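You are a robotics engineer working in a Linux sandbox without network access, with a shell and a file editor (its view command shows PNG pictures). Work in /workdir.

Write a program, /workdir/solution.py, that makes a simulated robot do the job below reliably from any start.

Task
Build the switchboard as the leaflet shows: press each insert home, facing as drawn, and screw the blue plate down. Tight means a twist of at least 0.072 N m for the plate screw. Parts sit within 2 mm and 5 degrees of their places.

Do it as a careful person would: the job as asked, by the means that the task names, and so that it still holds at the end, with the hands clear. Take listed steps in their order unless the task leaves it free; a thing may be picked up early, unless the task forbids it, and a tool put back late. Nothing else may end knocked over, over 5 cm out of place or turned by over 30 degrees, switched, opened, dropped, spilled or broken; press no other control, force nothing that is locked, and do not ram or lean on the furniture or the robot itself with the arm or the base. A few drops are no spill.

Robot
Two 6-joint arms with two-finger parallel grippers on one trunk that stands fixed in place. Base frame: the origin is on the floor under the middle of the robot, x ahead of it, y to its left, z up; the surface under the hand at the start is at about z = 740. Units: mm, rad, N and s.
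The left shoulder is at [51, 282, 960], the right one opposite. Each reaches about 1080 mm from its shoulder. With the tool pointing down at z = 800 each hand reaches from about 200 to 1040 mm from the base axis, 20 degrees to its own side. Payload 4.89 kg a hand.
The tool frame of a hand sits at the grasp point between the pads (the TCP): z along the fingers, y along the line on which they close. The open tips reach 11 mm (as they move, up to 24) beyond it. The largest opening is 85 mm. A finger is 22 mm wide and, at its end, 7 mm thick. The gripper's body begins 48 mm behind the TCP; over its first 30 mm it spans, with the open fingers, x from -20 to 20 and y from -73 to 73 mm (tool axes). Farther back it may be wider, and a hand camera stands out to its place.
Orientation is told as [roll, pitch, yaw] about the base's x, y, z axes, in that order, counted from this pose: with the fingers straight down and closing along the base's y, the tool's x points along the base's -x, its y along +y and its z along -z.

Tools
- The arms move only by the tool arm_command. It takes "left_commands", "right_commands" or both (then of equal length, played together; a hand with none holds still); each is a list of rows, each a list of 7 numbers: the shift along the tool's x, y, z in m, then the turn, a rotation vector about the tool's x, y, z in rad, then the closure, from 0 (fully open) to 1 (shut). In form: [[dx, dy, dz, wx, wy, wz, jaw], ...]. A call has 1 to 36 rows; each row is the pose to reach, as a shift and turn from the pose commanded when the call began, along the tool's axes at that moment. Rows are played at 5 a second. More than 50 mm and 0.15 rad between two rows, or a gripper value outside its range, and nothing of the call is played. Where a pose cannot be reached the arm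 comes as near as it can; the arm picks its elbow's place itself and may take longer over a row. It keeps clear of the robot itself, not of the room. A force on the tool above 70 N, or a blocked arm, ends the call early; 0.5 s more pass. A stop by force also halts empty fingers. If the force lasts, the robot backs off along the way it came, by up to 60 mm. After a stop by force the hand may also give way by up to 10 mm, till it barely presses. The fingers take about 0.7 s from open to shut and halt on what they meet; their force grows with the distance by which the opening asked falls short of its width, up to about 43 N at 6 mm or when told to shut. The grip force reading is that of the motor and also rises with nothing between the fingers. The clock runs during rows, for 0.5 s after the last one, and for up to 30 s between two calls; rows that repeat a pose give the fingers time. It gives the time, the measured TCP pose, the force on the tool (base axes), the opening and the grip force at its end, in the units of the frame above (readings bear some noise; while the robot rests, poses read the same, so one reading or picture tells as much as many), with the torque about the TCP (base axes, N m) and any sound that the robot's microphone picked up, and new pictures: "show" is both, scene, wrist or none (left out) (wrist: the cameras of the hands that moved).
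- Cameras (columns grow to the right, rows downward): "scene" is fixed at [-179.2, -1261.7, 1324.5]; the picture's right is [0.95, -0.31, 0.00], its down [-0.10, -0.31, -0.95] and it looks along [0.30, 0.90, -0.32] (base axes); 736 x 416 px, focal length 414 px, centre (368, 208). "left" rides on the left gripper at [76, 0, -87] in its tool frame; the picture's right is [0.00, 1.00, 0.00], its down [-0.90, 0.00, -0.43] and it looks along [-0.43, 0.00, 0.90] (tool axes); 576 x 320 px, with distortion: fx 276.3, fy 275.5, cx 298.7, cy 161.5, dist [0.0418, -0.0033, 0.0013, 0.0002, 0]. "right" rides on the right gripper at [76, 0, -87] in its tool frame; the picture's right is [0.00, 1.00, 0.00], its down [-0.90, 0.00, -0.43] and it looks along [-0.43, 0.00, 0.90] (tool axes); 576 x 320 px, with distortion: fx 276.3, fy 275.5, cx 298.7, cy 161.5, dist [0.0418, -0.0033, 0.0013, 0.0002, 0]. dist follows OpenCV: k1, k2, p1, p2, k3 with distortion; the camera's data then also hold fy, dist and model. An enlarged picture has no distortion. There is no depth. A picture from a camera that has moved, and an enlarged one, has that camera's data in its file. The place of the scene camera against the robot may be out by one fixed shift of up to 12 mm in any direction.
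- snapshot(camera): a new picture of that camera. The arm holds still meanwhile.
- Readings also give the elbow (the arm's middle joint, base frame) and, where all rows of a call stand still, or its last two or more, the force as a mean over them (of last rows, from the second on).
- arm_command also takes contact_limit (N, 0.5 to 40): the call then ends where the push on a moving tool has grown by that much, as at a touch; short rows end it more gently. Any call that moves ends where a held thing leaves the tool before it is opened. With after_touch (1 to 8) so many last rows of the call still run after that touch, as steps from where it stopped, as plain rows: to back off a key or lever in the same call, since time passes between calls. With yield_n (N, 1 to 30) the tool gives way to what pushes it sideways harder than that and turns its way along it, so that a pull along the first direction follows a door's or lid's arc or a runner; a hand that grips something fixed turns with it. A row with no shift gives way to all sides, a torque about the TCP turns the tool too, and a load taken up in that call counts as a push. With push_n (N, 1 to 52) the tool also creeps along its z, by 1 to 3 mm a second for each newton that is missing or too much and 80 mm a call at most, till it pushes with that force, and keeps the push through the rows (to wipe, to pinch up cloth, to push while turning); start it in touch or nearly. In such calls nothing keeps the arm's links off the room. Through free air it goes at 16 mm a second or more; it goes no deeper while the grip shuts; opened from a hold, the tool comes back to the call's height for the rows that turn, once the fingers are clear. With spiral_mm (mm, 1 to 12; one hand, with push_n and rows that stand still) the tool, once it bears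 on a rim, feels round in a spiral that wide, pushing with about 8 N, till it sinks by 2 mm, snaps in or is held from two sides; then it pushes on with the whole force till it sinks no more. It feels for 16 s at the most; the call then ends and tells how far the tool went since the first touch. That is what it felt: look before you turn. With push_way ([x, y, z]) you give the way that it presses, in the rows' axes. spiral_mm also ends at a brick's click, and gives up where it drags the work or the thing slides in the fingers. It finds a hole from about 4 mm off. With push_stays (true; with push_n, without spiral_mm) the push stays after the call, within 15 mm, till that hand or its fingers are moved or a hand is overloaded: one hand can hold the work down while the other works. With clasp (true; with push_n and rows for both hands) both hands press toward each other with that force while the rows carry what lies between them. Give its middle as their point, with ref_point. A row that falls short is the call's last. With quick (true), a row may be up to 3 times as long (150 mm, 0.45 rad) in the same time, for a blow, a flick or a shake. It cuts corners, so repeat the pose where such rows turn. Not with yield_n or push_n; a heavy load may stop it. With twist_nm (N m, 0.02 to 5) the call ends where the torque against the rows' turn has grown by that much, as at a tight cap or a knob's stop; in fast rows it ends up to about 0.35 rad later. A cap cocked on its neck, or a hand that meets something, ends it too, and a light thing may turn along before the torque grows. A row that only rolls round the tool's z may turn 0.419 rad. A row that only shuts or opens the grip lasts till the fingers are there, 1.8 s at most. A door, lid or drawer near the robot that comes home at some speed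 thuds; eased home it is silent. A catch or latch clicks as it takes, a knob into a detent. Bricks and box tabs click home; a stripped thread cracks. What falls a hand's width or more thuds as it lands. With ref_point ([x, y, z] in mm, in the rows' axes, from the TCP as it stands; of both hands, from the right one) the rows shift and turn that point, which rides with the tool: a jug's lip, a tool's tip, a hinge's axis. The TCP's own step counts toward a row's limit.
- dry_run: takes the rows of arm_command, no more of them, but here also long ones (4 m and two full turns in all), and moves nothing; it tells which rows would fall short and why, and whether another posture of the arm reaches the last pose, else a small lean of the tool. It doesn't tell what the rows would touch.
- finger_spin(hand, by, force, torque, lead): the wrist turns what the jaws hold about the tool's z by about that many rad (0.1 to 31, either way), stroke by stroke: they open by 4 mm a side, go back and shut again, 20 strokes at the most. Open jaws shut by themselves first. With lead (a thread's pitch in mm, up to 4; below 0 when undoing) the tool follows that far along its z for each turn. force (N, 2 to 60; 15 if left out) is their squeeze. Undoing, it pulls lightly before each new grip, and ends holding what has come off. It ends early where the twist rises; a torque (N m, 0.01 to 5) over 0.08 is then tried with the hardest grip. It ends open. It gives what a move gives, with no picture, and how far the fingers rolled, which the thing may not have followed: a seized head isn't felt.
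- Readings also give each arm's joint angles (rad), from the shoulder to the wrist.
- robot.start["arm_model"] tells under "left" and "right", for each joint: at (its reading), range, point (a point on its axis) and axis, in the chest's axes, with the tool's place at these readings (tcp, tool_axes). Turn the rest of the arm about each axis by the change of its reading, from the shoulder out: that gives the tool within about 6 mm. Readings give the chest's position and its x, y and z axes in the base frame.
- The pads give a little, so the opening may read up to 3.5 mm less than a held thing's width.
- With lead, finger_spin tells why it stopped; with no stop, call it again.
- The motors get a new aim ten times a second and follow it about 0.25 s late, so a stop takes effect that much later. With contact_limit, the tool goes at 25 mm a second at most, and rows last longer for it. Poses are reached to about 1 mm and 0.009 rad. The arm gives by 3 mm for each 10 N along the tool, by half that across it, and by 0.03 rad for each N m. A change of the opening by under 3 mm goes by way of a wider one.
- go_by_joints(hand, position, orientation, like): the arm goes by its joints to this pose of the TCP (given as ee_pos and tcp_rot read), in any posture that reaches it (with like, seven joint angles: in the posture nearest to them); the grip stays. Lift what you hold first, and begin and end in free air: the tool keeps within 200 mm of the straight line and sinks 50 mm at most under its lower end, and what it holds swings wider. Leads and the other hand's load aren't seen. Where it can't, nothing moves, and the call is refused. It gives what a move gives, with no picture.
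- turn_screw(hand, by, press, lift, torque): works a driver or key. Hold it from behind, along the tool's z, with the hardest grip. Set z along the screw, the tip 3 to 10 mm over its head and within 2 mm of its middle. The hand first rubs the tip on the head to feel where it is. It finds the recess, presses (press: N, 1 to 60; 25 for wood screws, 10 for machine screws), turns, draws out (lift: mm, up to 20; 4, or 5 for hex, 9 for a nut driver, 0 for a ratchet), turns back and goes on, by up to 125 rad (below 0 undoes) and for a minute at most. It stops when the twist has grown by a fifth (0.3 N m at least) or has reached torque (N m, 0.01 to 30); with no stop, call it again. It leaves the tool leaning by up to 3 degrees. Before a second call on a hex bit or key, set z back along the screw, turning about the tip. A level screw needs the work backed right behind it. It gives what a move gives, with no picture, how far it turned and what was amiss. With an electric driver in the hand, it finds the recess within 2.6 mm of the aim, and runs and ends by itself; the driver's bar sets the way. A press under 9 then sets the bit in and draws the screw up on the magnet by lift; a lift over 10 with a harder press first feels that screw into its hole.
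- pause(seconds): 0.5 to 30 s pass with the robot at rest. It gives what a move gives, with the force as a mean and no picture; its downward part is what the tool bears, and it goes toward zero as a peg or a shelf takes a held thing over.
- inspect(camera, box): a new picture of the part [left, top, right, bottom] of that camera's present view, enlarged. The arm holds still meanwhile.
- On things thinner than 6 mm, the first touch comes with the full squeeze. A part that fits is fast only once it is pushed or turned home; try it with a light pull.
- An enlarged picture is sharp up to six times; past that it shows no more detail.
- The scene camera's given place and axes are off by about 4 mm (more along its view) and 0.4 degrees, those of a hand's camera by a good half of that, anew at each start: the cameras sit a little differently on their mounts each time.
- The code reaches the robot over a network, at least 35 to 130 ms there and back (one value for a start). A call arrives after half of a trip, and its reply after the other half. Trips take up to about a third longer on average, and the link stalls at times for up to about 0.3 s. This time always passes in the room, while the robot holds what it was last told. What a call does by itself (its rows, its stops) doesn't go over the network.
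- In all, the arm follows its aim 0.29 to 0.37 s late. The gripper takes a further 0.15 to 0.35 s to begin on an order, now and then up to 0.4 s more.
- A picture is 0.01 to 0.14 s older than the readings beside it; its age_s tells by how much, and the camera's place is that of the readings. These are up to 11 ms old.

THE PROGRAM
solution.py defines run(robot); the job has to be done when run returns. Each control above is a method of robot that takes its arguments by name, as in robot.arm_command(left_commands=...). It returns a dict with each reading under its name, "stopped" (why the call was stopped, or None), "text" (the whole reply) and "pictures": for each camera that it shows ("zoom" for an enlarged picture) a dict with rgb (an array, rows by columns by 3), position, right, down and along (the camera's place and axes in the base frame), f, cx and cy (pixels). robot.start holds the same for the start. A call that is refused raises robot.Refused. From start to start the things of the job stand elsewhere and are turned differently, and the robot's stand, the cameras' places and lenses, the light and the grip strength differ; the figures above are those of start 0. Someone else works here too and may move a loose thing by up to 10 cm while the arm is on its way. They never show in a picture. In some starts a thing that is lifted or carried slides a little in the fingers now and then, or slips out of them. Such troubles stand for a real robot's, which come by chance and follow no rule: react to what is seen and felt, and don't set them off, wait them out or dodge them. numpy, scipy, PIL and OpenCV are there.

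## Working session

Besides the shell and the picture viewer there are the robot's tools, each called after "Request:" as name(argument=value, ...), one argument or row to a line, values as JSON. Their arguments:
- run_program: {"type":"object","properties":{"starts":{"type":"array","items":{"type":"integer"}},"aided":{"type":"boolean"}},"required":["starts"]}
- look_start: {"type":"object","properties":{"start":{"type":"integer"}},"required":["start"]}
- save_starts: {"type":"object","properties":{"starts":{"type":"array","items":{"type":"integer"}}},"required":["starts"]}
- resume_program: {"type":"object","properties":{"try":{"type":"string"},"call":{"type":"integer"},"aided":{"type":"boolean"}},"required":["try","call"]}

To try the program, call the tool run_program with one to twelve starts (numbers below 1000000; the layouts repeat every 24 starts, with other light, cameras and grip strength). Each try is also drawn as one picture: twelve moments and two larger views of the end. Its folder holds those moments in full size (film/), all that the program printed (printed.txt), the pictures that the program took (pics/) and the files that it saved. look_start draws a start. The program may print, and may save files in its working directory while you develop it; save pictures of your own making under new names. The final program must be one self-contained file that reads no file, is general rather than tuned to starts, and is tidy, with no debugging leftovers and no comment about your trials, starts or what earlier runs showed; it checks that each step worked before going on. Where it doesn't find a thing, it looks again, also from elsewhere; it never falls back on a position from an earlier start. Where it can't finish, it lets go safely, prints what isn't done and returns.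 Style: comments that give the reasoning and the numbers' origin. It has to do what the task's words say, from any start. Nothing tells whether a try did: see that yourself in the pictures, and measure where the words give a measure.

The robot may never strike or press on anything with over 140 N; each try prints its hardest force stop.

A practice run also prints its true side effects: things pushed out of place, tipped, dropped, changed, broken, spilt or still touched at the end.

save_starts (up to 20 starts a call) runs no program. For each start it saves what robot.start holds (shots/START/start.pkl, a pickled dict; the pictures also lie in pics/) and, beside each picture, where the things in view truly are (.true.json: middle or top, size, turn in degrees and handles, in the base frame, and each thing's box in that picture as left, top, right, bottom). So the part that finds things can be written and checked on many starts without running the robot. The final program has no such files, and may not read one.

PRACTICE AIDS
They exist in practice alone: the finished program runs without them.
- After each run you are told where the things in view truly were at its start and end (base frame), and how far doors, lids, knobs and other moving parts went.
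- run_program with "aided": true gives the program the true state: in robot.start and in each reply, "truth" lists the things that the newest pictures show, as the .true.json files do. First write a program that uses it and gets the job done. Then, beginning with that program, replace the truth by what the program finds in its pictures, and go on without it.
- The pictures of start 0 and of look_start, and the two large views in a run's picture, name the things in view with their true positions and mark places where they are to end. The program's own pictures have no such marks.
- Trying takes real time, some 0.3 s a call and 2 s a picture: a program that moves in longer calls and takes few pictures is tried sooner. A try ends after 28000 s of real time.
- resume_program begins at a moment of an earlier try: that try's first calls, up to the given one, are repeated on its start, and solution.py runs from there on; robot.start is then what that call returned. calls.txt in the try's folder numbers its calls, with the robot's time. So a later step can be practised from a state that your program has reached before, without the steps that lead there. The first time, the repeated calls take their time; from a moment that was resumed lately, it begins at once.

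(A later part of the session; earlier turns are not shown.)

Request:
run_program(
  starts=[54,68,52,57,67,97,38,26,36,42,45,31],
)

```text
start 54: the program ran to its end; ended at 5366 s after 1728 calls; force stops 0; side effects: none; picture: runs/034_start54/film.png
truly, at the start (base frame, mm): wooden switchboard base middle [784.0, -143.0, 757.0], turned -97.0 degrees; blue face plate middle [726.0, -431.0, 746.0], turned 1.0 degrees; three pin socket middle [602.0, -39.0, 755.0], turned -106.0 degrees; three pin socket middle [922.0, -38.0, 755.0], turned 102.0 degrees; three pin socket middle [774.0, 293.0, 755.0], turned 167.0 degrees; iron regulator middle [1056.0, 34.0, 759.0], turned -169.0 degrees; fuse base middle [1023.0, 180.0, 755.0], turned 100.0 degrees; red main switch middle [733.0, 225.0, 757.0], turned 24.0 degrees; cream switch middle [927.0, -165.0, 757.0], turned 46.0 degrees; cream switch middle [631.0, 109.0, 757.0], turned 67.0 degrees; cream switch middle [720.0, 72.0, 757.0], turned 173.0 degrees; green pilot lamp middle [869.0, 60.0, 756.0], turned 42.0 degrees; black charging outlet middle [848.0, 120.0, 755.0], turned -97.0 degrees; white fuse bridge middle [637.0, 39.0, 752.0], turned -47.0 degrees; plate screw middle [568.0, -102.0, 750.0], turned 6.0 degrees; plate screw middle [589.0, 10.0, 750.0], turned 94.0 degrees
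truly, at the end (base frame, mm): wooden switchboard base middle [781.0, -133.0, 757.0], turned -99.0 degrees; blue face plate middle [781.0, -134.0, 780.0], turned -99.0 degrees; three pin socket middle [826.0, -61.0, 769.0], turned -99.0 degrees; three pin socket middle [811.0, -164.0, 769.0], turned -98.0 degrees; three pin socket middle [818.0, -113.0, 769.0], turned -99.0 degrees; iron regulator middle [803.0, -215.0, 774.0], turned -98.0 degrees; fuse base middle [760.0, -42.0, 769.0], turned 81.0 degrees; red main switch middle [756.0, -71.0, 771.0], turned -99.0 degrees; cream switch middle [743.0, -157.0, 771.0], turned -98.0 degrees; cream switch middle [747.0, -128.0, 771.0], turned -99.0 degrees; cream switch middle [752.0, -100.0, 771.0], turned -99.0 degrees; green pilot lamp middle [738.0, -186.0, 770.0], turned 82.0 degrees; black charging outlet middle [734.0, -214.0, 769.0], turned 81.0 degrees; white fuse bridge middle [760.0, -42.0, 784.0], turned 81.0 degrees; plate screw middle [829.0, -256.0, 771.0], turned -89.0 degrees; plate screw middle [863.0, -30.0, 771.0], turned 51.0 degrees
6831s real, 1309 calls, 421 views
The socket: it is not between the fingers; trying again.
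The cream switch: it left the fingers; trying again.
The charging outlet: it left the fingers; trying again.
The screwdriver: it has shifted too far in the fingers; trying again.
While getting clear: it left the fingers
The screwdriver: it has shifted too far in the fingers; trying again.

start 68: the program ran to its end; ended at 3062 s after 1548 calls; force stops 0; side effects: none; picture: runs/034_start68/film.png
truly, at the start (base frame, mm): wooden switchboard base middle [905.0, -203.0, 757.0], turned -162.0 degrees; blue face plate middle [907.0, -429.0, 746.0], turned -4.0 degrees; three pin socket middle [1055.0, 96.0, 755.0], turned -19.0 degrees; three pin socket middle [966.0, 91.0, 755.0], turned -180.0 degrees; three pin socket middle [935.0, 162.0, 755.0], turned -94.0 degrees; iron regulator middle [973.0, 13.0, 759.0], turned 16.0 degrees; fuse base middle [791.0, 199.0, 755.0], turned -110.0 degrees; red main switch middle [794.0, 46.0, 757.0], turned -30.0 degrees; cream switch middle [876.0, -37.0, 757.0], turned -95.0 degrees; cream switch middle [787.0, -45.0, 757.0], turned -171.0 degrees; cream switch middle [808.0, 271.0, 757.0], turned 152.0 degrees; green pilot lamp middle [859.0, 191.0, 756.0], turned 66.0 degrees; black charging outlet middle [726.0, 263.0, 755.0], turned -154.0 degrees; white fuse bridge middle [1055.0, -51.0, 752.0], turned 71.0 degrees; plate screw middle [911.0, 84.0, 750.0], turned -25.0 degrees; plate screw middle [739.0, 22.0, 750.0], turned -168.0 degrees
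truly, at the end (base frame, mm): wooden switchboard base middle [900.0, -200.0, 757.0], turned -161.0 degrees; blue face plate middle [901.0, -200.0, 780.0], turned -161.0 degrees; three pin socket middle [886.0, -241.0, 769.0], turned -161.0 degrees; three pin socket middle [936.0, -224.0, 769.0], turned -161.0 degrees; three pin socket middle [985.0, -207.0, 769.0], turned -161.0 degrees; iron regulator middle [837.0, -257.0, 774.0], turned -161.0 degrees; fuse base middle [972.0, -140.0, 769.0], turned -161.0 degrees; red main switch middle [944.0, -149.0, 771.0], turned -161.0 degrees; cream switch middle [889.0, -168.0, 771.0], turned -161.0 degrees; cream switch middle [917.0, -158.0, 771.0], turned -162.0 degrees; cream switch middle [862.0, -177.0, 771.0], turned -161.0 degrees; green pilot lamp middle [834.0, -187.0, 770.0], turned 19.0 degrees; black charging outlet middle [807.0, -196.0, 769.0], turned -161.0 degrees; white fuse bridge middle [972.0, -140.0, 784.0], turned 19.0 degrees; plate screw middle [1029.0, -226.0, 771.0], turned -89.0 degrees; plate screw middle [987.0, -101.0, 771.0], turned 149.0 degrees
4078s real, 1215 calls, 335 views
The socket: it is not where it was seen; trying again.

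start 52: the program did not end by itself; ended at 211 s after 76 calls; force stops 0; side effects: none; picture: runs/034_start52/film.png
truly, at the start (base frame, mm): wooden switchboard base middle [582.0, -95.0, 757.0], turned -93.0 degrees; blue face plate middle [589.0, -313.0, 746.0], turned 0.0 degrees; three pin socket middle [716.0, 106.0, 755.0], turned 170.0 degrees; three pin socket middle [487.0, 231.0, 755.0], turned -123.0 degrees; three pin socket middle [780.0, 293.0, 755.0], turned -162.0 degrees; iron regulator middle [445.0, 325.0, 759.0], turned 127.0 degrees; fuse base middle [711.0, -56.0, 755.0], turned 127.0 degrees; red main switch middle [394.0, 244.0, 757.0], turned -29.0 degrees; cream switch middle [390.0, -254.0, 757.0], turned 4.0 degrees; cream switch middle [389.0, 66.0, 757.0], turned 122.0 degrees; cream switch middle [650.0, 83.0, 757.0], turned -131.0 degrees; green pilot lamp middle [543.0, 309.0, 756.0], turned 149.0 degrees; black charging outlet middle [588.0, 197.0, 755.0], turned 12.0 degrees; white fuse bridge middle [494.0, 141.0, 752.0], turned -122.0 degrees; plate screw middle [467.0, -145.0, 750.0], turned -164.0 degrees; plate screw middle [578.0, 137.0, 750.0], turned -165.0 degrees
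truly, at the end (base frame, mm): wooden switchboard base middle [582.0, -95.0, 757.0], turned -93.0 degrees; blue face plate middle [589.0, -313.0, 746.0], turned 0.0 degrees; three pin socket middle [716.0, 106.0, 755.0], turned 170.0 degrees; three pin socket middle [487.0, 231.0, 755.0], turned -123.0 degrees; three pin socket middle [780.0, 293.0, 755.0], turned -162.0 degrees; iron regulator middle [445.0, 325.0, 759.0], turned 127.0 degrees; fuse base middle [711.0, -56.0, 755.0], turned 127.0 degrees; red main switch middle [394.0, 244.0, 757.0], turned -29.0 degrees; cream switch middle [390.0, -254.0, 757.0], turned 4.0 degrees; cream switch middle [389.0, 66.0, 757.0], turned 122.0 degrees; cream switch middle [650.0, 83.0, 757.0], turned -131.0 degrees; green pilot lamp middle [543.0, 309.0, 756.0], turned 149.0 degrees; black charging outlet middle [588.0, 197.0, 755.0], turned 12.0 degrees; white fuse bridge middle [494.0, 141.0, 752.0], turned -122.0 degrees; plate screw middle [578.0, 137.0, 750.0], turned -165.0 degrees; yellow phone middle [480.0, 465.0, 748.0], turned -178.0 degrees

start 57: the program ran to its end; ended at 3065 s after 1490 calls; force stops 0; side effects: none; picture: runs/034_start57/film.png
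truly, at the start (base frame, mm): wooden switchboard base middle [758.0, -5.0, 757.0], turned -100.0 degrees; blue face plate middle [775.0, -264.0, 746.0], turned -6.0 degrees; three pin socket middle [1075.0, 303.0, 755.0], turned 49.0 degrees; three pin socket middle [667.0, 391.0, 755.0], turned 8.0 degrees; three pin socket middle [720.0, 277.0, 755.0], turned 170.0 degrees; iron regulator middle [899.0, -29.0, 759.0], turned 175.0 degrees; fuse base middle [802.0, 186.0, 755.0], turned -11.0 degrees; red main switch middle [818.0, 318.0, 757.0], turned 56.0 degrees; cream switch middle [947.0, 153.0, 757.0], turned -143.0 degrees; cream switch middle [880.0, 222.0, 757.0], turned -160.0 degrees; cream switch middle [912.0, 364.0, 757.0], turned 99.0 degrees; green pilot lamp middle [764.0, 415.0, 756.0], turned 12.0 degrees; black charging outlet middle [572.0, -98.0, 755.0], turned 51.0 degrees; white fuse bridge middle [597.0, 338.0, 752.0], turned 173.0 degrees; plate screw middle [955.0, 63.0, 750.0], turned 156.0 degrees; plate screw middle [629.0, -121.0, 750.0], turned 91.0 degrees
truly, at the end (base frame, mm): wooden switchboard base middle [730.0, 23.0, 757.0], turned -100.0 degrees; blue face plate middle [730.0, 22.0, 780.0], turned -100.0 degrees; three pin socket middle [759.0, -9.0, 769.0], turned -100.0 degrees; three pin socket middle [777.0, 93.0, 769.0], turned -101.0 degrees; three pin socket middle [768.0, 42.0, 769.0], turned -100.0 degrees; iron regulator middle [749.0, -60.0, 774.0], turned -101.0 degrees; fuse base middle [712.0, 114.0, 769.0], turned -100.0 degrees; red main switch middle [707.0, 86.0, 771.0], turned -100.0 degrees; cream switch middle [691.0, 0.0, 771.0], turned -100.0 degrees; cream switch middle [702.0, 57.0, 771.0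], turned -100.0 degrees; cream switch middle [696.0, 29.0, 771.0], turned -100.0 degrees; green pilot lamp middle [686.0, -28.0, 770.0], turned -100.0 degrees; black charging outlet middle [681.0, -57.0, 769.0], turned -100.0 degrees; white fuse bridge middle [712.0, 114.0, 784.0], turned 79.0 degrees; plate screw middle [815.0, 123.0, 771.0], turned 112.0 degrees; plate screw middle [644.0, -78.0, 771.0], turned 65.0 degrees
4104s real, 1157 calls, 335 views
The screwdriver: it has shifted too far in the fingers; trying again.

start 67: the program ran to its end; ended at 3307 s after 1553 calls; force stops 0; side effects: none; picture: runs/034_start67/film.png
truly, at the start (base frame, mm): wooden switchboard base middle [570.0, 30.0, 757.0], turned -98.0 degrees; blue face plate middle [540.0, -358.0, 746.0], turned 0.0 degrees; three pin socket middle [643.0, 234.0, 755.0], turned -61.0 degrees; three pin socket middle [450.0, 224.0, 755.0], turned 50.0 degrees; three pin socket middle [419.0, 62.0, 755.0], turned -158.0 degrees; iron regulator middle [529.0, 388.0, 759.0], turned 171.0 degrees; fuse base middle [717.0, 83.0, 755.0], turned -154.0 degrees; red main switch middle [394.0, 363.0, 757.0], turned -38.0 degrees; cream switch middle [545.0, 229.0, 757.0], turned 152.0 degrees; cream switch middle [719.0, 215.0, 757.0], turned 73.0 degrees; cream switch middle [619.0, 334.0, 757.0], turned -147.0 degrees; green pilot lamp middle [437.0, 159.0, 756.0], turned -106.0 degrees; black charging outlet middle [866.0, 170.0, 755.0], turned 22.0 degrees; white fuse bridge middle [486.0, 293.0, 752.0], turned 27.0 degrees; plate screw middle [648.0, -191.0, 750.0], turned 65.0 degrees; plate screw middle [591.0, -241.0, 750.0], turned -50.0 degrees
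truly, at the end (base frame, mm): wooden switchboard base middle [561.0, 40.0, 757.0], turned -101.0 degrees; blue face plate middle [561.0, 40.0, 780.0], turned -101.0 degrees; three pin socket middle [589.0, 7.0, 769.0], turned -101.0 degrees; three pin socket middle [599.0, 58.0, 769.0], turned -101.0 degrees; three pin socket middle [609.0, 109.0, 769.0], turned -102.0 degrees; iron regulator middle [578.0, -44.0, 774.0], turned -102.0 degrees; fuse base middle [545.0, 132.0, 769.0], turned 78.0 degrees; red main switch middle [539.0, 103.0, 771.0], turned -101.0 degrees; cream switch middle [527.0, 46.0, 771.0], turned -102.0 degrees; cream switch middle [533.0, 75.0, 771.0], turned -101.0 degrees; cream switch middle [522.0, 18.0, 771.0], turned -101.0 degrees; green pilot lamp middle [516.0, -10.0, 770.0], turned -102.0 degrees; black charging outlet middle [510.0, -39.0, 769.0], turned -101.0 degrees; white fuse bridge middle [545.0, 132.0, 784.0], turned -102.0 degrees; plate screw middle [603.0, -85.0, 771.0], turned 111.0 degrees; plate screw middle [473.0, -59.0, 771.0], turned 78.0 degrees
4297s real, 1153 calls, 402 views
The cream switch: it does not snap in; trying again.
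The screwdriver: it has shifted too far in the fingers; trying again.
While getting clear: it left the fingers
While getting clear: it left the fingers
The screwdriver: the right arm stopped short (stopped in row 7 (right hand): the
The screwdriver: the right arm stopped short (stopped in row 9 (right hand): the
The screwdriver: the right arm stopped short (stopped in row 8 (right hand): the

start 97: the program ran to its end; ended at 2029 s after 710 calls; force stops 0; side effects: none; picture: runs/034_start97/film.png
truly, at the start (base frame, mm): wooden switchboard base middle [592.0, -133.0, 757.0], turned -91.0 degrees; blue face plate middle [543.0, -389.0, 746.0], turned 1.0 degrees; three pin socket middle [682.0, 158.0, 755.0], turned -177.0 degrees; three pin socket middle [609.0, 305.0, 755.0], turned -45.0 degrees; three pin socket middle [722.0, -217.0, 755.0], turned 103.0 degrees; iron regulator middle [799.0, 10.0, 759.0], turned -22.0 degrees; fuse base middle [664.0, 26.0, 755.0], turned -78.0 degrees; red main switch middle [550.0, 158.0, 757.0], turned 6.0 degrees; cream switch middle [909.0, 206.0, 757.0], turned -12.0 degrees; cream switch middle [841.0, 208.0, 757.0], turned 100.0 degrees; cream switch middle [575.0, 221.0, 757.0], turned -94.0 degrees; green pilot lamp middle [695.0, 230.0, 756.0], turned 152.0 degrees; black charging outlet middle [605.0, 93.0, 755.0], turned -114.0 degrees; white fuse bridge middle [855.0, 160.0, 752.0], turned 150.0 degrees; plate screw middle [598.0, -277.0, 750.0], turned -112.0 degrees; plate screw middle [512.0, 82.0, 750.0], turned -143.0 degrees
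truly, at the end (base frame, mm): wooden switchboard base middle [590.0, -130.0, 757.0], turned -91.0 degrees; blue face plate middle [543.0, -389.0, 746.0], turned 1.0 degrees; three pin socket middle [625.0, -104.0, 769.0], turned -91.0 degrees; three pin socket middle [625.0, -52.0, 769.0], turned -91.0 degrees; three pin socket middle [624.0, -156.0, 769.0], turned -91.0 degrees; iron regulator middle [624.0, -208.0, 774.0], turned -90.0 degrees; fuse base middle [558.0, -42.0, 769.0], turned -91.0 degrees; red main switch middle [557.0, -71.0, 771.0], turned -90.0 degrees; cream switch middle [556.0, -129.0, 771.0], turned -90.0 degrees; cream switch middle [556.0, -158.0, 771.0], turned -91.0 degrees; cream switch middle [557.0, -100.0, 771.0], turned -91.0 degrees; green pilot lamp middle [556.0, -187.0, 770.0], turned 89.0 degrees; black charging outlet middle [605.0, 93.0, 755.0], turned -114.0 degrees; white fuse bridge middle [855.0, 160.0, 752.0], turned 150.0 degrees; plate screw middle [512.0, 82.0, 750.0], turned -143.0 degrees; plate screw middle [450.0, 28.0, 750.0], turned -64.0 degrees
2715s real, 445 calls, 267 views
The regulator: it left the fingers; trying again.
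Stopped: it was not found on the bench.  Not put in: screwdriver, plate, screw,

start 38: the program ran to its end; ended at 4301 s after 1452 calls; force stops 0; side effects: none; picture: runs/034_start38/film.png
truly, at the start (base frame, mm): wooden switchboard base middle [874.0, -199.0, 757.0], turned -60.0 degrees; blue face plate middle [833.0, -449.0, 746.0], turned 5.0 degrees; three pin socket middle [655.0, 228.0, 755.0], turned 62.0 degrees; three pin socket middle [946.0, 283.0, 755.0], turned -84.0 degrees; three pin socket middle [662.0, 18.0, 755.0], turned 93.0 degrees; iron regulator middle [990.0, 56.0, 759.0], turned 56.0 degrees; fuse base middle [803.0, 230.0, 755.0], turned -13.0 degrees; red main switch middle [738.0, 69.0, 757.0], turned -40.0 degrees; cream switch middle [871.0, 140.0, 757.0], turned -91.0 degrees; cream switch middle [842.0, 34.0, 757.0], turned 148.0 degrees; cream switch middle [762.0, -8.0, 757.0], turned -135.0 degrees; green pilot lamp middle [970.0, -4.0, 756.0], turned -97.0 degrees; black charging outlet middle [674.0, -302.0, 755.0], turned -180.0 degrees; white fuse bridge middle [687.0, 93.0, 752.0], turned -168.0 degrees; plate screw middle [870.0, -24.0, 750.0], turned 61.0 degrees; plate screw middle [630.0, -109.0, 750.0], turned -136.0 degrees
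truly, at the end (base frame, mm): wooden switchboard base middle [873.0, -201.0, 757.0], turned -60.0 degrees; blue face plate middle [873.0, -201.0, 780.0], turned -60.0 degrees; three pin socket middle [864.0, -116.0, 769.0], turned -60.0 degrees; three pin socket middle [916.0, -206.0, 769.0], turned -60.0 degrees; three pin socket middle [890.0, -161.0, 769.0], turned -60.0 degrees; iron regulator middle [942.0, -251.0, 774.0], turned -60.0 degrees; fuse base middle [800.0, -142.0, 769.0], turned -60.0 degrees; red main switch middle [815.0, -168.0, 771.0], turned -60.0 degrees; cream switch middle [858.0, -243.0, 771.0], turned -60.0 degrees; cream switch middle [844.0, -218.0, 771.0], turned -61.0 degrees; cream switch middle [829.0, -193.0, 771.0], turned -60.0 degrees; green pilot lamp middle [873.0, -268.0, 770.0], turned -60.0 degrees; black charging outlet middle [887.0, -293.0, 769.0], turned 120.0 degrees; white fuse bridge middle [800.0, -142.0, 784.0], turned 119.0 degrees; plate screw middle [873.0, -333.0, 771.0], turned 87.0 degrees; plate screw middle [874.0, -69.0, 771.0], turned -115.0 degrees
5653s real, 1112 calls, 342 views
The pilot lamp: it is not between the fingers; trying again.

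start 26: the program ran to its end; ended at 3195 s after 1507 calls; force stops 0; side effects: none; picture: runs/034_start26/film.png
truly, at the start (base frame, mm): wooden switchboard base middle [789.0, -3.0, 757.0], turned 88.0 degrees; blue face plate middle [767.0, -239.0, 746.0], turned -6.0 degrees; three pin socket middle [645.0, 355.0, 755.0], turned 10.0 degrees; three pin socket middle [949.0, 313.0, 755.0], turned 83.0 degrees; three pin socket middle [890.0, 385.0, 755.0], turned 57.0 degrees; iron regulator middle [940.0, -96.0, 759.0], turned -24.0 degrees; fuse base middle [870.0, 224.0, 755.0], turned 36.0 degrees; red main switch middle [706.0, 316.0, 757.0], turned 18.0 degrees; cream switch middle [667.0, 136.0, 757.0], turned 79.0 degrees; cream switch middle [1078.0, 360.0, 757.0], turned -135.0 degrees; cream switch middle [644.0, 262.0, 757.0], turned 11.0 degrees; green pilot lamp middle [760.0, 239.0, 756.0], turned -58.0 degrees; black charging outlet middle [744.0, 171.0, 755.0], turned 167.0 degrees; white fuse bridge middle [910.0, 0.0, 752.0], turned -174.0 degrees; plate screw middle [982.0, 144.0, 750.0], turned -168.0 degrees; plate screw middle [685.0, 256.0, 750.0], turned 162.0 degrees
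truly, at the end (base frame, mm): wooden switchboard base middle [783.0, -3.0, 757.0], turned 89.0 degrees; blue face plate middle [782.0, -3.0, 780.0], turned 89.0 degrees; three pin socket middle [747.0, -80.0, 769.0], turned 89.0 degrees; three pin socket middle [749.0, 24.0, 769.0], turned 89.0 degrees; three pin socket middle [748.0, -28.0, 769.0], turned 89.0 degrees; iron regulator middle [751.0, 76.0, 774.0], turned 89.0 degrees; fuse base middle [815.0, -91.0, 769.0], turned 89.0 degrees; red main switch middle [816.0, -62.0, 771.0], turned 89.0 degrees; cream switch middle [817.0, -4.0, 771.0], turned 89.0 degrees; cream switch middle [818.0, 25.0, 771.0], turned 89.0 degrees; cream switch middle [816.0, -33.0, 771.0], turned 89.0 degrees; green pilot lamp middle [818.0, 54.0, 770.0], turned -91.0 degrees; black charging outlet middle [819.0, 83.0, 769.0], turned 89.0 degrees; white fuse bridge middle [815.0, -91.0, 784.0], turned 89.0 degrees; plate screw middle [847.0, -118.0, 771.0], turned 151.0 degrees; plate screw middle [851.0, 110.0, 771.0], turned -37.0 degrees
4375s real, 1166 calls, 343 views
The fuse base: it has swung in the fingers; trying again.
The cream switch: it is not where it was seen; trying again.
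The screwdriver: it has shifted too far in the fingers; trying again.

start 36: the program ran to its end; ended at 3269 s after 1552 calls; force stops 0; side effects: none; picture: runs/034_start36/film.png
truly, at the start (base frame, mm): wooden switchboard base middle [798.0, -90.0, 757.0], turned -87.0 degrees; blue face plate middle [747.0, -326.0, 746.0], turned 175.0 degrees; three pin socket middle [930.0, 10.0, 755.0], turned -105.0 degrees; three pin socket middle [813.0, 112.0, 755.0], turned 147.0 degrees; three pin socket middle [882.0, 397.0, 755.0], turned -166.0 degrees; iron regulator middle [1051.0, 194.0, 759.0], turned -43.0 degrees; fuse base middle [992.0, 90.0, 755.0], turned -153.0 degrees; red main switch middle [946.0, 206.0, 757.0], turned -37.0 degrees; cream switch middle [684.0, 117.0, 757.0], turned -137.0 degrees; cream switch middle [829.0, 175.0, 757.0], turned 87.0 degrees; cream switch middle [961.0, 323.0, 757.0], turned -47.0 degrees; green pilot lamp middle [671.0, 296.0, 756.0], turned -131.0 degrees; black charging outlet middle [779.0, 230.0, 755.0], turned -174.0 degrees; white fuse bridge middle [720.0, 204.0, 752.0], turned -121.0 degrees; plate screw middle [884.0, 139.0, 750.0], turned -71.0 degrees; plate screw middle [931.0, -164.0, 750.0], turned 10.0 degrees
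truly, at the end (base frame, mm): wooden switchboard base middle [767.0, -74.0, 757.0], turned -86.0 degrees; blue face plate middle [767.0, -74.0, 780.0], turned -86.0 degrees; three pin socket middle [803.0, -98.0, 770.0], turned -86.0 degrees; three pin socket middle [799.0, -46.0, 770.0], turned -86.0 degrees; three pin socket middle [795.0, 6.0, 769.0], turned -86.0 degrees; iron regulator middle [806.0, -149.0, 774.0], turned -86.0 degrees; fuse base middle [727.0, 11.0, 769.0], turned 94.0 degrees; red main switch middle [729.0, -18.0, 771.0], turned -86.0 degrees; cream switch middle [735.0, -105.0, 771.0], turned -86.0 degrees; cream switch middle [733.0, -76.0, 771.0], turned -86.0 degrees; cream switch middle [731.0, -47.0, 771.0], turned -86.0 degrees; green pilot lamp middle [737.0, -134.0, 770.0], turned 94.0 degrees; black charging outlet middle [739.0, -163.0, 769.0], turned 94.0 degrees; white fuse bridge middle [727.0, 11.0, 784.0], turned 93.0 degrees; plate screw middle [693.0, 35.0, 771.0], turned -133.0 degrees; plate screw middle [709.0, -192.0, 771.0], turned 164.0 degrees
4441s real, 1186 calls, 368 views

start 42: the program ran to its end; ended at 530 s after 214 calls; force stops 0; side effects: none; picture: runs/034_start42/film.png
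truly, at the start (base frame, mm): wooden switchboard base middle [795.0, -76.0, 757.0], turned -88.0 degrees; blue face plate middle [708.0, -322.0, 746.0], turned 2.0 degrees; three pin socket middle [970.0, -52.0, 755.0], turned -33.0 degrees; three pin socket middle [956.0, 73.0, 755.0], turned -128.0 degrees; three pin socket middle [728.0, 102.0, 755.0], turned 94.0 degrees; iron regulator middle [800.0, 177.0, 759.0], turned 65.0 degrees; fuse base middle [744.0, 380.0, 755.0], turned 5.0 degrees; red main switch middle [633.0, -158.0, 757.0], turned 144.0 degrees; cream switch middle [1062.0, 194.0, 757.0], turned 111.0 degrees; cream switch middle [623.0, 146.0, 757.0], turned 30.0 degrees; cream switch middle [991.0, 233.0, 757.0], turned 23.0 degrees; green pilot lamp middle [852.0, 357.0, 756.0], turned 173.0 degrees; black charging outlet middle [760.0, 281.0, 755.0], turned -89.0 degrees; white fuse bridge middle [621.0, 46.0, 752.0], turned -52.0 degrees; plate screw middle [749.0, 191.0, 750.0], turned -78.0 degrees; plate screw middle [714.0, 222.0, 750.0], turned 97.0 degrees
truly, at the end (base frame, mm): wooden switchboard base middle [794.0, -76.0, 757.0], turned -88.0 degrees; blue face plate middle [708.0, -322.0, 746.0], turned 2.0 degrees; three pin socket middle [829.0, -100.0, 769.0], turned -88.0 degrees; three pin socket middle [827.0, -48.0, 769.0], turned -88.0 degrees; three pin socket middle [825.0, 4.0, 769.0], turned -88.0 degrees; iron regulator middle [798.0, 177.0, 759.0], turned 62.0 degrees; fuse base middle [744.0, 380.0, 755.0], turned 5.0 degrees; cream switch middle [1062.0, 194.0, 757.0], turned 111.0 degrees; cream switch middle [623.0, 146.0, 757.0], turned 30.0 degrees; cream switch middle [991.0, 233.0, 757.0], turned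 23.0 degrees; green pilot lamp middle [852.0, 357.0, 756.0], turned 173.0 degrees; black charging outlet middle [760.0, 281.0, 755.0], turned -89.0 degrees; white fuse bridge middle [621.0, 46.0, 752.0], turned -52.0 degrees; plate screw middle [749.0, 191.0, 750.0], turned -78.0 degrees; plate screw middle [714.0, 222.0, 750.0], turned 97.0 degrees; plate screw middle [714.0, 164.0, 750.0], turned 74.0 degrees
1379s real, 146 calls, 70 views
The socket: it left the fingers; trying again.
The regulator: it left the fingers; trying again.
Stopped: the right arm stopped short (stopped in row 1 (right hand): the held th

start 45: the program ran to its end; ended at 3657 s after 1686 calls; force stops 0; side effects: none; picture: runs/034_start45/film.png
truly, at the start (base frame, mm): wooden switchboard base middle [708.0, -53.0, 757.0], turned -88.0 degrees; blue face plate middle [741.0, -294.0, 746.0], turned -6.0 degrees; three pin socket middle [859.0, 438.0, 755.0], turned -141.0 degrees; three pin socket middle [785.0, 383.0, 755.0], turned 2.0 degrees; three pin socket middle [827.0, 189.0, 755.0], turned -159.0 degrees; iron regulator middle [954.0, 226.0, 759.0], turned -64.0 degrees; fuse base middle [752.0, 240.0, 755.0], turned 41.0 degrees; red main switch middle [671.0, 266.0, 757.0], turned -21.0 degrees; cream switch middle [830.0, -171.0, 757.0], turned -86.0 degrees; cream switch middle [669.0, 113.0, 757.0], turned -105.0 degrees; cream switch middle [621.0, 385.0, 757.0], turned -113.0 degrees; green pilot lamp middle [595.0, 272.0, 756.0], turned 172.0 degrees; black charging outlet middle [874.0, 19.0, 755.0], turned 163.0 degrees; white fuse bridge middle [1049.0, 240.0, 752.0], turned 34.0 degrees; plate screw middle [834.0, 68.0, 750.0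], turned -43.0 degrees; plate screw middle [751.0, 158.0, 750.0], turned 55.0 degrees
truly, at the end (base frame, mm): wooden switchboard base middle [694.0, -27.0, 757.0], turned -91.0 degrees; blue face plate middle [694.0, -27.0, 780.0], turned -91.0 degrees; three pin socket middle [728.0, -1.0, 769.0], turned -91.0 degrees; three pin socket middle [729.0, 51.0, 769.0], turned -91.0 degrees; three pin socket middle [727.0, -53.0, 769.0], turned -91.0 degrees; iron regulator middle [727.0, -105.0, 774.0], turned -91.0 degrees; fuse base middle [662.0, 61.0, 769.0], turned -91.0 degrees; red main switch middle [661.0, 32.0, 771.0], turned -91.0 degrees; cream switch middle [659.0, -55.0, 771.0], turned -91.0 degrees; cream switch middle [660.0, 3.0, 771.0], turned -91.0 degrees; cream switch middle [660.0, -26.0, 771.0], turned -91.0 degrees; green pilot lamp middle [659.0, -84.0, 770.0], turned -91.0 degrees; black charging outlet middle [658.0, -113.0, 769.0], turned 89.0 degrees; white fuse bridge middle [662.0, 61.0, 784.0], turned 89.0 degrees; plate screw middle [758.0, -142.0, 771.0], turned -151.0 degrees; plate screw middle [762.0, 86.0, 771.0], turned 30.0 degrees
4727s real, 1283 calls, 405 views
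The regulator: it left the fingers; trying again.
The plate: it does not go down over the inserts; trying again.
The screwdriver: it has shifted too far in the fingers; trying again.
The screwdriver: it left the fingers; trying again.

start 31: the program ran to its end; ended at 3208 s after 1535 calls; force stops 0; side effects: none; picture: runs/034_start31/film.png
truly, at the start (base frame, mm): wooden switchboard base middle [820.0, -154.0, 757.0], turned 88.0 degrees; blue face plate middle [783.0, -375.0, 746.0], turned -2.0 degrees; three pin socket middle [687.0, 82.0, 755.0], turned 59.0 degrees; three pin socket middle [860.0, 108.0, 755.0], turned -152.0 degrees; three pin socket middle [966.0, 0.0, 755.0], turned 19.0 degrees; iron regulator middle [809.0, 295.0, 759.0], turned -162.0 degrees; fuse base middle [805.0, 33.0, 755.0], turned 138.0 degrees; red main switch middle [628.0, -207.0, 757.0], turned 1.0 degrees; cream switch middle [686.0, -228.0, 757.0], turned 8.0 degrees; cream switch middle [963.0, -73.0, 757.0], turned -83.0 degrees; cream switch middle [823.0, 207.0, 757.0], turned -66.0 degrees; green pilot lamp middle [761.0, 144.0, 756.0], turned 172.0 degrees; black charging outlet middle [711.0, 222.0, 755.0], turned -59.0 degrees; white fuse bridge middle [637.0, -55.0, 752.0], turned 10.0 degrees; plate screw middle [717.0, -172.0, 750.0], turned 27.0 degrees; plate screw middle [939.0, 114.0, 750.0], turned 54.0 degrees
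truly, at the end (base frame, mm): wooden switchboard base middle [814.0, -153.0, 757.0], turned 88.0 degrees; blue face plate middle [814.0, -153.0, 780.0], turned 88.0 degrees; three pin socket middle [777.0, -230.0, 769.0], turned 88.0 degrees; three pin socket middle [779.0, -178.0, 769.0], turned 88.0 degrees; three pin socket middle [781.0, -126.0, 769.0], turned 88.0 degrees; iron regulator middle [783.0, -74.0, 774.0], turned 88.0 degrees; fuse base middle [845.0, -242.0, 769.0], turned -92.0 degrees; red main switch middle [846.0, -213.0, 771.0], turned 88.0 degrees; cream switch middle [847.0, -184.0, 771.0], turned 88.0 degrees; cream switch middle [849.0, -126.0, 771.0], turned 88.0 degrees; cream switch middle [848.0, -155.0, 771.0], turned 88.0 degrees; green pilot lamp middle [850.0, -97.0, 770.0], turned -92.0 degrees; black charging outlet middle [851.0, -68.0, 769.0], turned -92.0 degrees; white fuse bridge middle [845.0, -242.0, 784.0], turned 88.0 degrees; plate screw middle [876.0, -270.0, 771.0], turned -62.0 degrees; plate screw middle [752.0, -37.0, 771.0], turned 68.0 degrees
4287s real, 1188 calls, 349 views
The socket: it is not between the fingers; trying again.
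The plate: it left the fingers; trying again.
```

```bash
cd /workdir && awk 'NR%3==0' /tmp/mon.log | head -60; for d in runs/034_*; do echo "$d $(grep -c '> pick' $d/out.txt) picks; $(grep -E '^(The|While|Stopped|Not)' $d/out.txt | sed 's/; trying again.//; s/(stopped.*//' | cut -c1-90 | uniq -c | tr -s ' ' | tr '\n' ';')"; done; cat runs/034_start52/printed.txt; ls runs/034_start52; tail -3 runs/034_start52/calls.txt
```

```text
03:07:11 369 3618 0.49 16348 python3.13 14064 process_api 5092 bash 4228 mon.sh 
03:13:11 561 3425 0.78 254864 python3.13 16352 python3.13 14244 process_api 5092 bash 
03:19:11 2764 1222 19.18 278140 python3.13 276712 python3.13 262448 python3.13 262356 python3.13 
03:25:13 3307 680 20.91 377252 python3.13 369048 python3.13 365348 python3.13 364176 python3.13 
03:34:32 3775 212 3.92 351808 python3.13 349952 python3.13 348572 python3.13 347204 python3.13 
03:40:32 3452 534 2.00 363776 python3.13 354648 python3.13 354504 python3.13 350864 python3.13 
03:46:33 3431 555 2.12 364084 python3.13 354776 python3.13 354576 python3.13 350936 python3.13 
03:52:33 3374 612 2.08 364260 python3.13 354596 python3.13 350940 python3.13 348040 python3.13 
03:58:33 3474 512 2.90 368828 python3.13 364264 python3.13 354596 python3.13 350940 python3.13 
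04:04:34 3078 909 0.69 368828 python3.13 364264 python3.13 354596 python3.13 350944 python3.13 
04:10:34 2985 1002 1.30 368828 python3.13 364264 python3.13 349720 python3.13 322396 python3.13 
04:16:34 3119 867 2.85 368828 python3.13 364268 python3.13 363628 python3.13 349888 python3.13 
04:22:35 3062 924 2.51 405204 python3.13 368828 python3.13 364268 python3.13 324372 python3.13 
04:28:35 1629 2357 1.67 368828 python3.13 325356 python3.13 303644 python3.13 294724 python3.13 
04:34:35 1302 2684 0.16 368828 python3.13 299188 python3.13 294728 python3.13 18484 process_api 
04:40:35 1013 2973 0.25 368204 python3.13 294728 python3.13 17120 process_api 12692 python3.13 
04:46:35 988 2998 0.21 330384 python3.13 294728 python3.13 17892 process_api 12692 python3.13 
04:52:36 686 3300 0.08 308020 python3.13 16256 process_api 12692 python3.13 6516 python3.13 
04:58:36 675 3311 0.21 308020 python3.13 15764 process_api 12692 python3.13 6516 python3.13 
05:04:36 678 3308 0.61 308020 python3.13 15772 process_api 12692 python3.13 6516 python3.13 
05:10:36 413 3573 0.12 15424 process_api 12692 python3.13 6516 python3.13 3920 ps 
runs/034_start26 25 picks;  1 The fuse base: it has swung in the fingers; 1 The cream switch: it is not where it was seen; 1 The screwdriver: it has shifted too far in the fingers;
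runs/034_start31 26 picks;  1 The socket: it is not between the fingers; 1 The plate: it left the fingers;
runs/034_start36 24 picks; 
runs/034_start38 26 picks;  1 The pilot lamp: it is not between the fingers;
runs/034_start42 7 picks;  1 The socket: it left the fingers; 1 The regulator: it left the fingers; 1 Stopped: the right arm stopped short ;
runs/034_start45 27 picks;  1 The regulator: it left the fingers; 1 The plate: it does not go down over the inserts; 1 The screwdriver: it has shifted too far in the fingers; 1 The screwdriver: it left the fingers;
runs/034_start52 0 picks; 
runs/034_start54 34 picks;  1 The socket: it is not between the fingers; 1 The cream switch: it left the fingers; 1 The charging outlet: it left the fingers; 1 The screwdriver: it has shifted too far in the fingers; 1 While getting clear: it left the fingers; 1 The screwdriver: it has shifted too far in the fingers;
runs/034_start57 23 picks;  1 The screwdriver: it has shifted too far in the fingers;
runs/034_start67 34 picks;  1 The cream switch: it does not snap in; 1 The screwdriver: it has shifted too far in the fingers; 2 While getting clear: it left the fingers; 12 The screwdriver: the right arm stopped short ; 1 Stopped: the work with the screwdriver failed again and again. Not put in: screwdriver. ;
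runs/034_start68 29 picks;  1 The socket: it is not where it was seen;
runs/034_start97 11 picks;  1 The regulator: it left the fingers; 1 Stopped: it was not found on the bench. Not put in: screwdriver, plate, screw, screw, scr;
bench.npz
calls.txt
film
film.png
out.txt
pics
printed.txt
solution.py
views.pkl
74 206.8 s inspect
75 210.7 s arm_command
76 210.8 s inspect
```

```bash
cd /workdir && dmesg 2>/dev/null | grep -i -E "oom|killed" | tail -3; tail -32 runs/034_start42/out.txt | cut -c1-250; echo; grep -n -B14 -A12 "^The socket" runs/034_start42/out.txt | cut -c1-220
```

```text
  485       fit [v64] socket (826.8 -100.8 803.1 y-87.7 t0.7) d [ 0.2  0.  -0.3] 0.5 g0.95
  485       fit [v64] socket (826.8 -100.8 803.1 y-87.7 t0.8) d [0.2 0.  3.7] 0.5 g0.96
  485    < check_hold right -> None [  0.2   0.3  44.3   0.    0.  179.6]
  485       fit [v65] board (793.9 -76.0 739.9 y-87.3 t0.0) d [ 0.3 -0.4  0.5] 0.7 g0.92
  485    < track_board [v65] -> True (793.9 -76.0 739.9 y-87.3 t0.0)
  489       fit [v65 v66] board (794.0 -75.9 739.8 y-87.3 t0.0) d [-0.1 -0.1 -0.1] 0.0 g0.93
  489    < track_board [v65 v66] 2 -> True (794.0 -75.9 739.8 y-87.3 t0.0)
  494    < servo (829.5 -100.1 812.1 y92.3 t180.0) 0.50 0.01 -> None [-0.2  0.3  0.5]
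  497    < push 12 12 -> None tq-0.02 [829.1 -99.6 798.1 y92 l0.00] F[ 0.3  1.2 12.2] w44.9 ['heard: snap'] 
  501    < grip 50.60 -> None tq0.04 [829.1 -99.5 798.1 y92 l0.00] F[-0.5  0.7  0.2] w51.3  
  501  < use -> Plan(0.29 right socket(828.8 -99.8 753.9 y-87.4 t0.2) w45 [900.3 -280.1 784.2 y90 l0.00] seat(26.0 34.0 14.0 y-0.0 t0.0)) 
  502 < install -> (26.0 34.0 14.0 y-0.0 t0.0) 
  502 > install regulator [(78.0 34.0 14.0 y-0.0 t0.0)]
  502  > use regulator  
  502   < plan regulator [Plan(0.14 right None w45  seat(78.0 34.0 14.0 y-0.0 t0.0)) Plan(0.17 right None w45  seat(78.0 34.0 14.0 y-0.0 t0.0)) Plan(0.34 right None w45  seat(78.0 34.0 14.0 y-0.0 t0.0)) Plan(0.35 right None w45  seat(78.0 34.0 14.0 y
  502   > pick Plan(1.04 right regulator(799.2 176.2 740.0 y65.7 t0.0) w45 [797.5 172.3 786.0 y66 l0.20] seat(78.0 34.0 14.0 y-0.0 t0.0))
  505      rec [v67] regulator (800.0 176.7 740.0 y65.0 t0.0) d [ 0.8  0.5 -0. ] 0.6 g0.88
  513    < servo (798.2 172.8 786.0 y65.0 t168.5) 0.60 0.02 -> None [ 0.3 -0.3 -0.1]
  513      fit [v68] regulator (800.0 176.7 740.0 y65.0 t0.0) d [-0. -0. -0.] 0.0 g0.77
  513    < servo (798.2 172.8 786.0 y65.0 t168.5) 1.00 0.04 -> None [ 0.3 -0.3 -0.1]
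  515    < grip 0 -> None tq0.01 [798.5 172.5 785.9 y65 l0.20] F[-0.7 -0.3  0.4] w44.8  
  515      fit [v69] regulator (800.5 176.6 740.0 y65.0 t0.2) d [ 0.  -0.1 -0. ] 0.2 g0.80
  518    ! comes_up it left the fingers
  518   ! pick it left the fingers
The regulator: it left the fingers; trying again.
  518   > recover
  519   > seek regulator(799.6 176.8 753.3 y65.1 t0.3)
  520   ! seek the right arm stopped short (stopped in row 1 (right hand): the held thing left the tool; the commanded pose is now the measured one)
  520  ! use the right arm stopped short (stopped in row 1 (right hand): the held thing left the tool; the commanded pose is now the measured one)
  520 ! install the right arm stopped short (stopped in row 1 (right hand): the held thing left the tool; the commanded pose is now the measured one)
Stopped: the right arm stopped short (stopped in row 1 (right hand): the held thing left the tool; the commanded pose is now the measured one).  Not put in: cream switch, pilot lamp, plate, main switch, fuse bridge, regulator, fuse base, cream switch
  520 > recover

92-  305    < push 3 10 -> None tq0.02 [616.9 238.9 771.5 y1 l0.18] F[ 0.7 -0.9  2.6] w44.8  
93-  308    < push 3 10 -> None tq-0.01 [616.6 238.9 771.4 y1 l0.18] F[-0.2  1.6  3.3] w44.8  
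94-  311    < grip 52.60 -> None tq0.01 [616.5 239.0 770.7 y1 l0.18] F[ 0.8 -0.7 -0.1] w53.2  
95-  313   < plan socket [Plan(0.11 left None w45  seat(-26.0 34.0 14.0 y-0.0 t0.0)) Plan(0.20 left None w45  seat(-26.0 34.0 14.0 y-0.0 t0.0)) Plan(0.13 right None w45  seat(-26.0 34.0 14.0 y-0.0 t0.0)) Plan(0.32 left N
96-  313   > pick Plan(0.26 left socket(620.1 240.4 740.0 y-90.0 t0.0) w45 [620.1 240.4 784.2 y-90 l0.00] seat(-26.0 34.0 14.0 y-0.0 t0.0))
97-  318      rec [v43] socket (620.3 239.7 740.0 y-89.9 t0.0) d [ 0.1 -0.7 -0. ] 0.1 g0.92
98-  325    < servo (620.3 239.7 784.2 y-89.9 t180.0) 0.60 0.02 -> None [ 0.2  0.2 -0.1]
99-  325      fit [v44] socket (620.4 239.7 740.0 y-89.9 t0.0) d [ 0.1 -0.  -0. ] 0.1 g0.94
100-  325    < servo (620.4 239.7 784.2 y-89.9 t180.0) 1.00 0.04 -> None [ 0.1  0.2 -0.1]
101-  327    < grip 0 -> None tq0.01 [620.6 240.0 784.3 y-90 l0.01] F[0.2 0.3 0.3] w44.8  
102-  327      fit [v45] socket (620.7 239.4 740.0 y-90.4 t0.3) d [ 0.2 -0.1 -0. ] 0.5 g0.88
103-  328    < comes_up left -> True 
104-  328   > press_in left (-26.0 34.0 14.0 y-0.0 t0.0)
105-  330   ! press_in it left the fingers
106:The socket: it left the fingers; trying again.
107-  330   > recover
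108-  332   > seek socket(662.1 179.5 790.5 y-89.9 t0.3)
109-  344       fit [v46 v47 v48] board (792.5 -77.7 740.2 y-87.8 t0.0) d [0.3 0.2 0.1] 0.4 g0.97
110-  344    < track_board [v46 v47 v48] -> True (792.5 -77.7 740.2 y-87.8 t0.0)
111-  344       rec [v46 v47 v48] socket (650.4 246.2 740.0 y-95.7 t0.0) d [ 0.8 -0.7  0. ] 4.3 g0.92
112-  344       rec [v46 v47 v48] socket (671.1 244.5 740.0 y85.4 t0.0) d [ 1.   3.1 -0. ] 15.4 g0.23
113-  344       rec [v46 v47 v48] socket (569.4 233.5 762.3 y-18.0 t90.0) d [-5.3 -3.2 -0. ] 180.0 g0.10
114-  344       rec [v46 v47 v48] socket (577.1 265.0 762.3 y43.7 t90.0) d [-2.1 -0.2 -0. ] 179.1 g0.07
115-  344       rec [v46 v47 v48] socket (569.3 233.6 762.3 y72.0 t90.0) d [-5.4 -5.  -0. ] 172.0 g0.10
116-  344       rec [v46 v47 v48] socket (577.1 265.0 762.3 y178.8 t90.0) d [-0.2 -2.1 -0. ] 179.1 g0.10
117-  344       rec [v46 v47 v48] socket (644.4 209.1 770.0 y-36.8 t180.0) d [-3.4 -2.5  0. ] 6.8 g0.09
118-  344       rec [v46 v47 v48] socket (689.2 246.5 770.0 y33.7 t180.0) d [6.1 3.3 0. ] 83.7 g0.10
```

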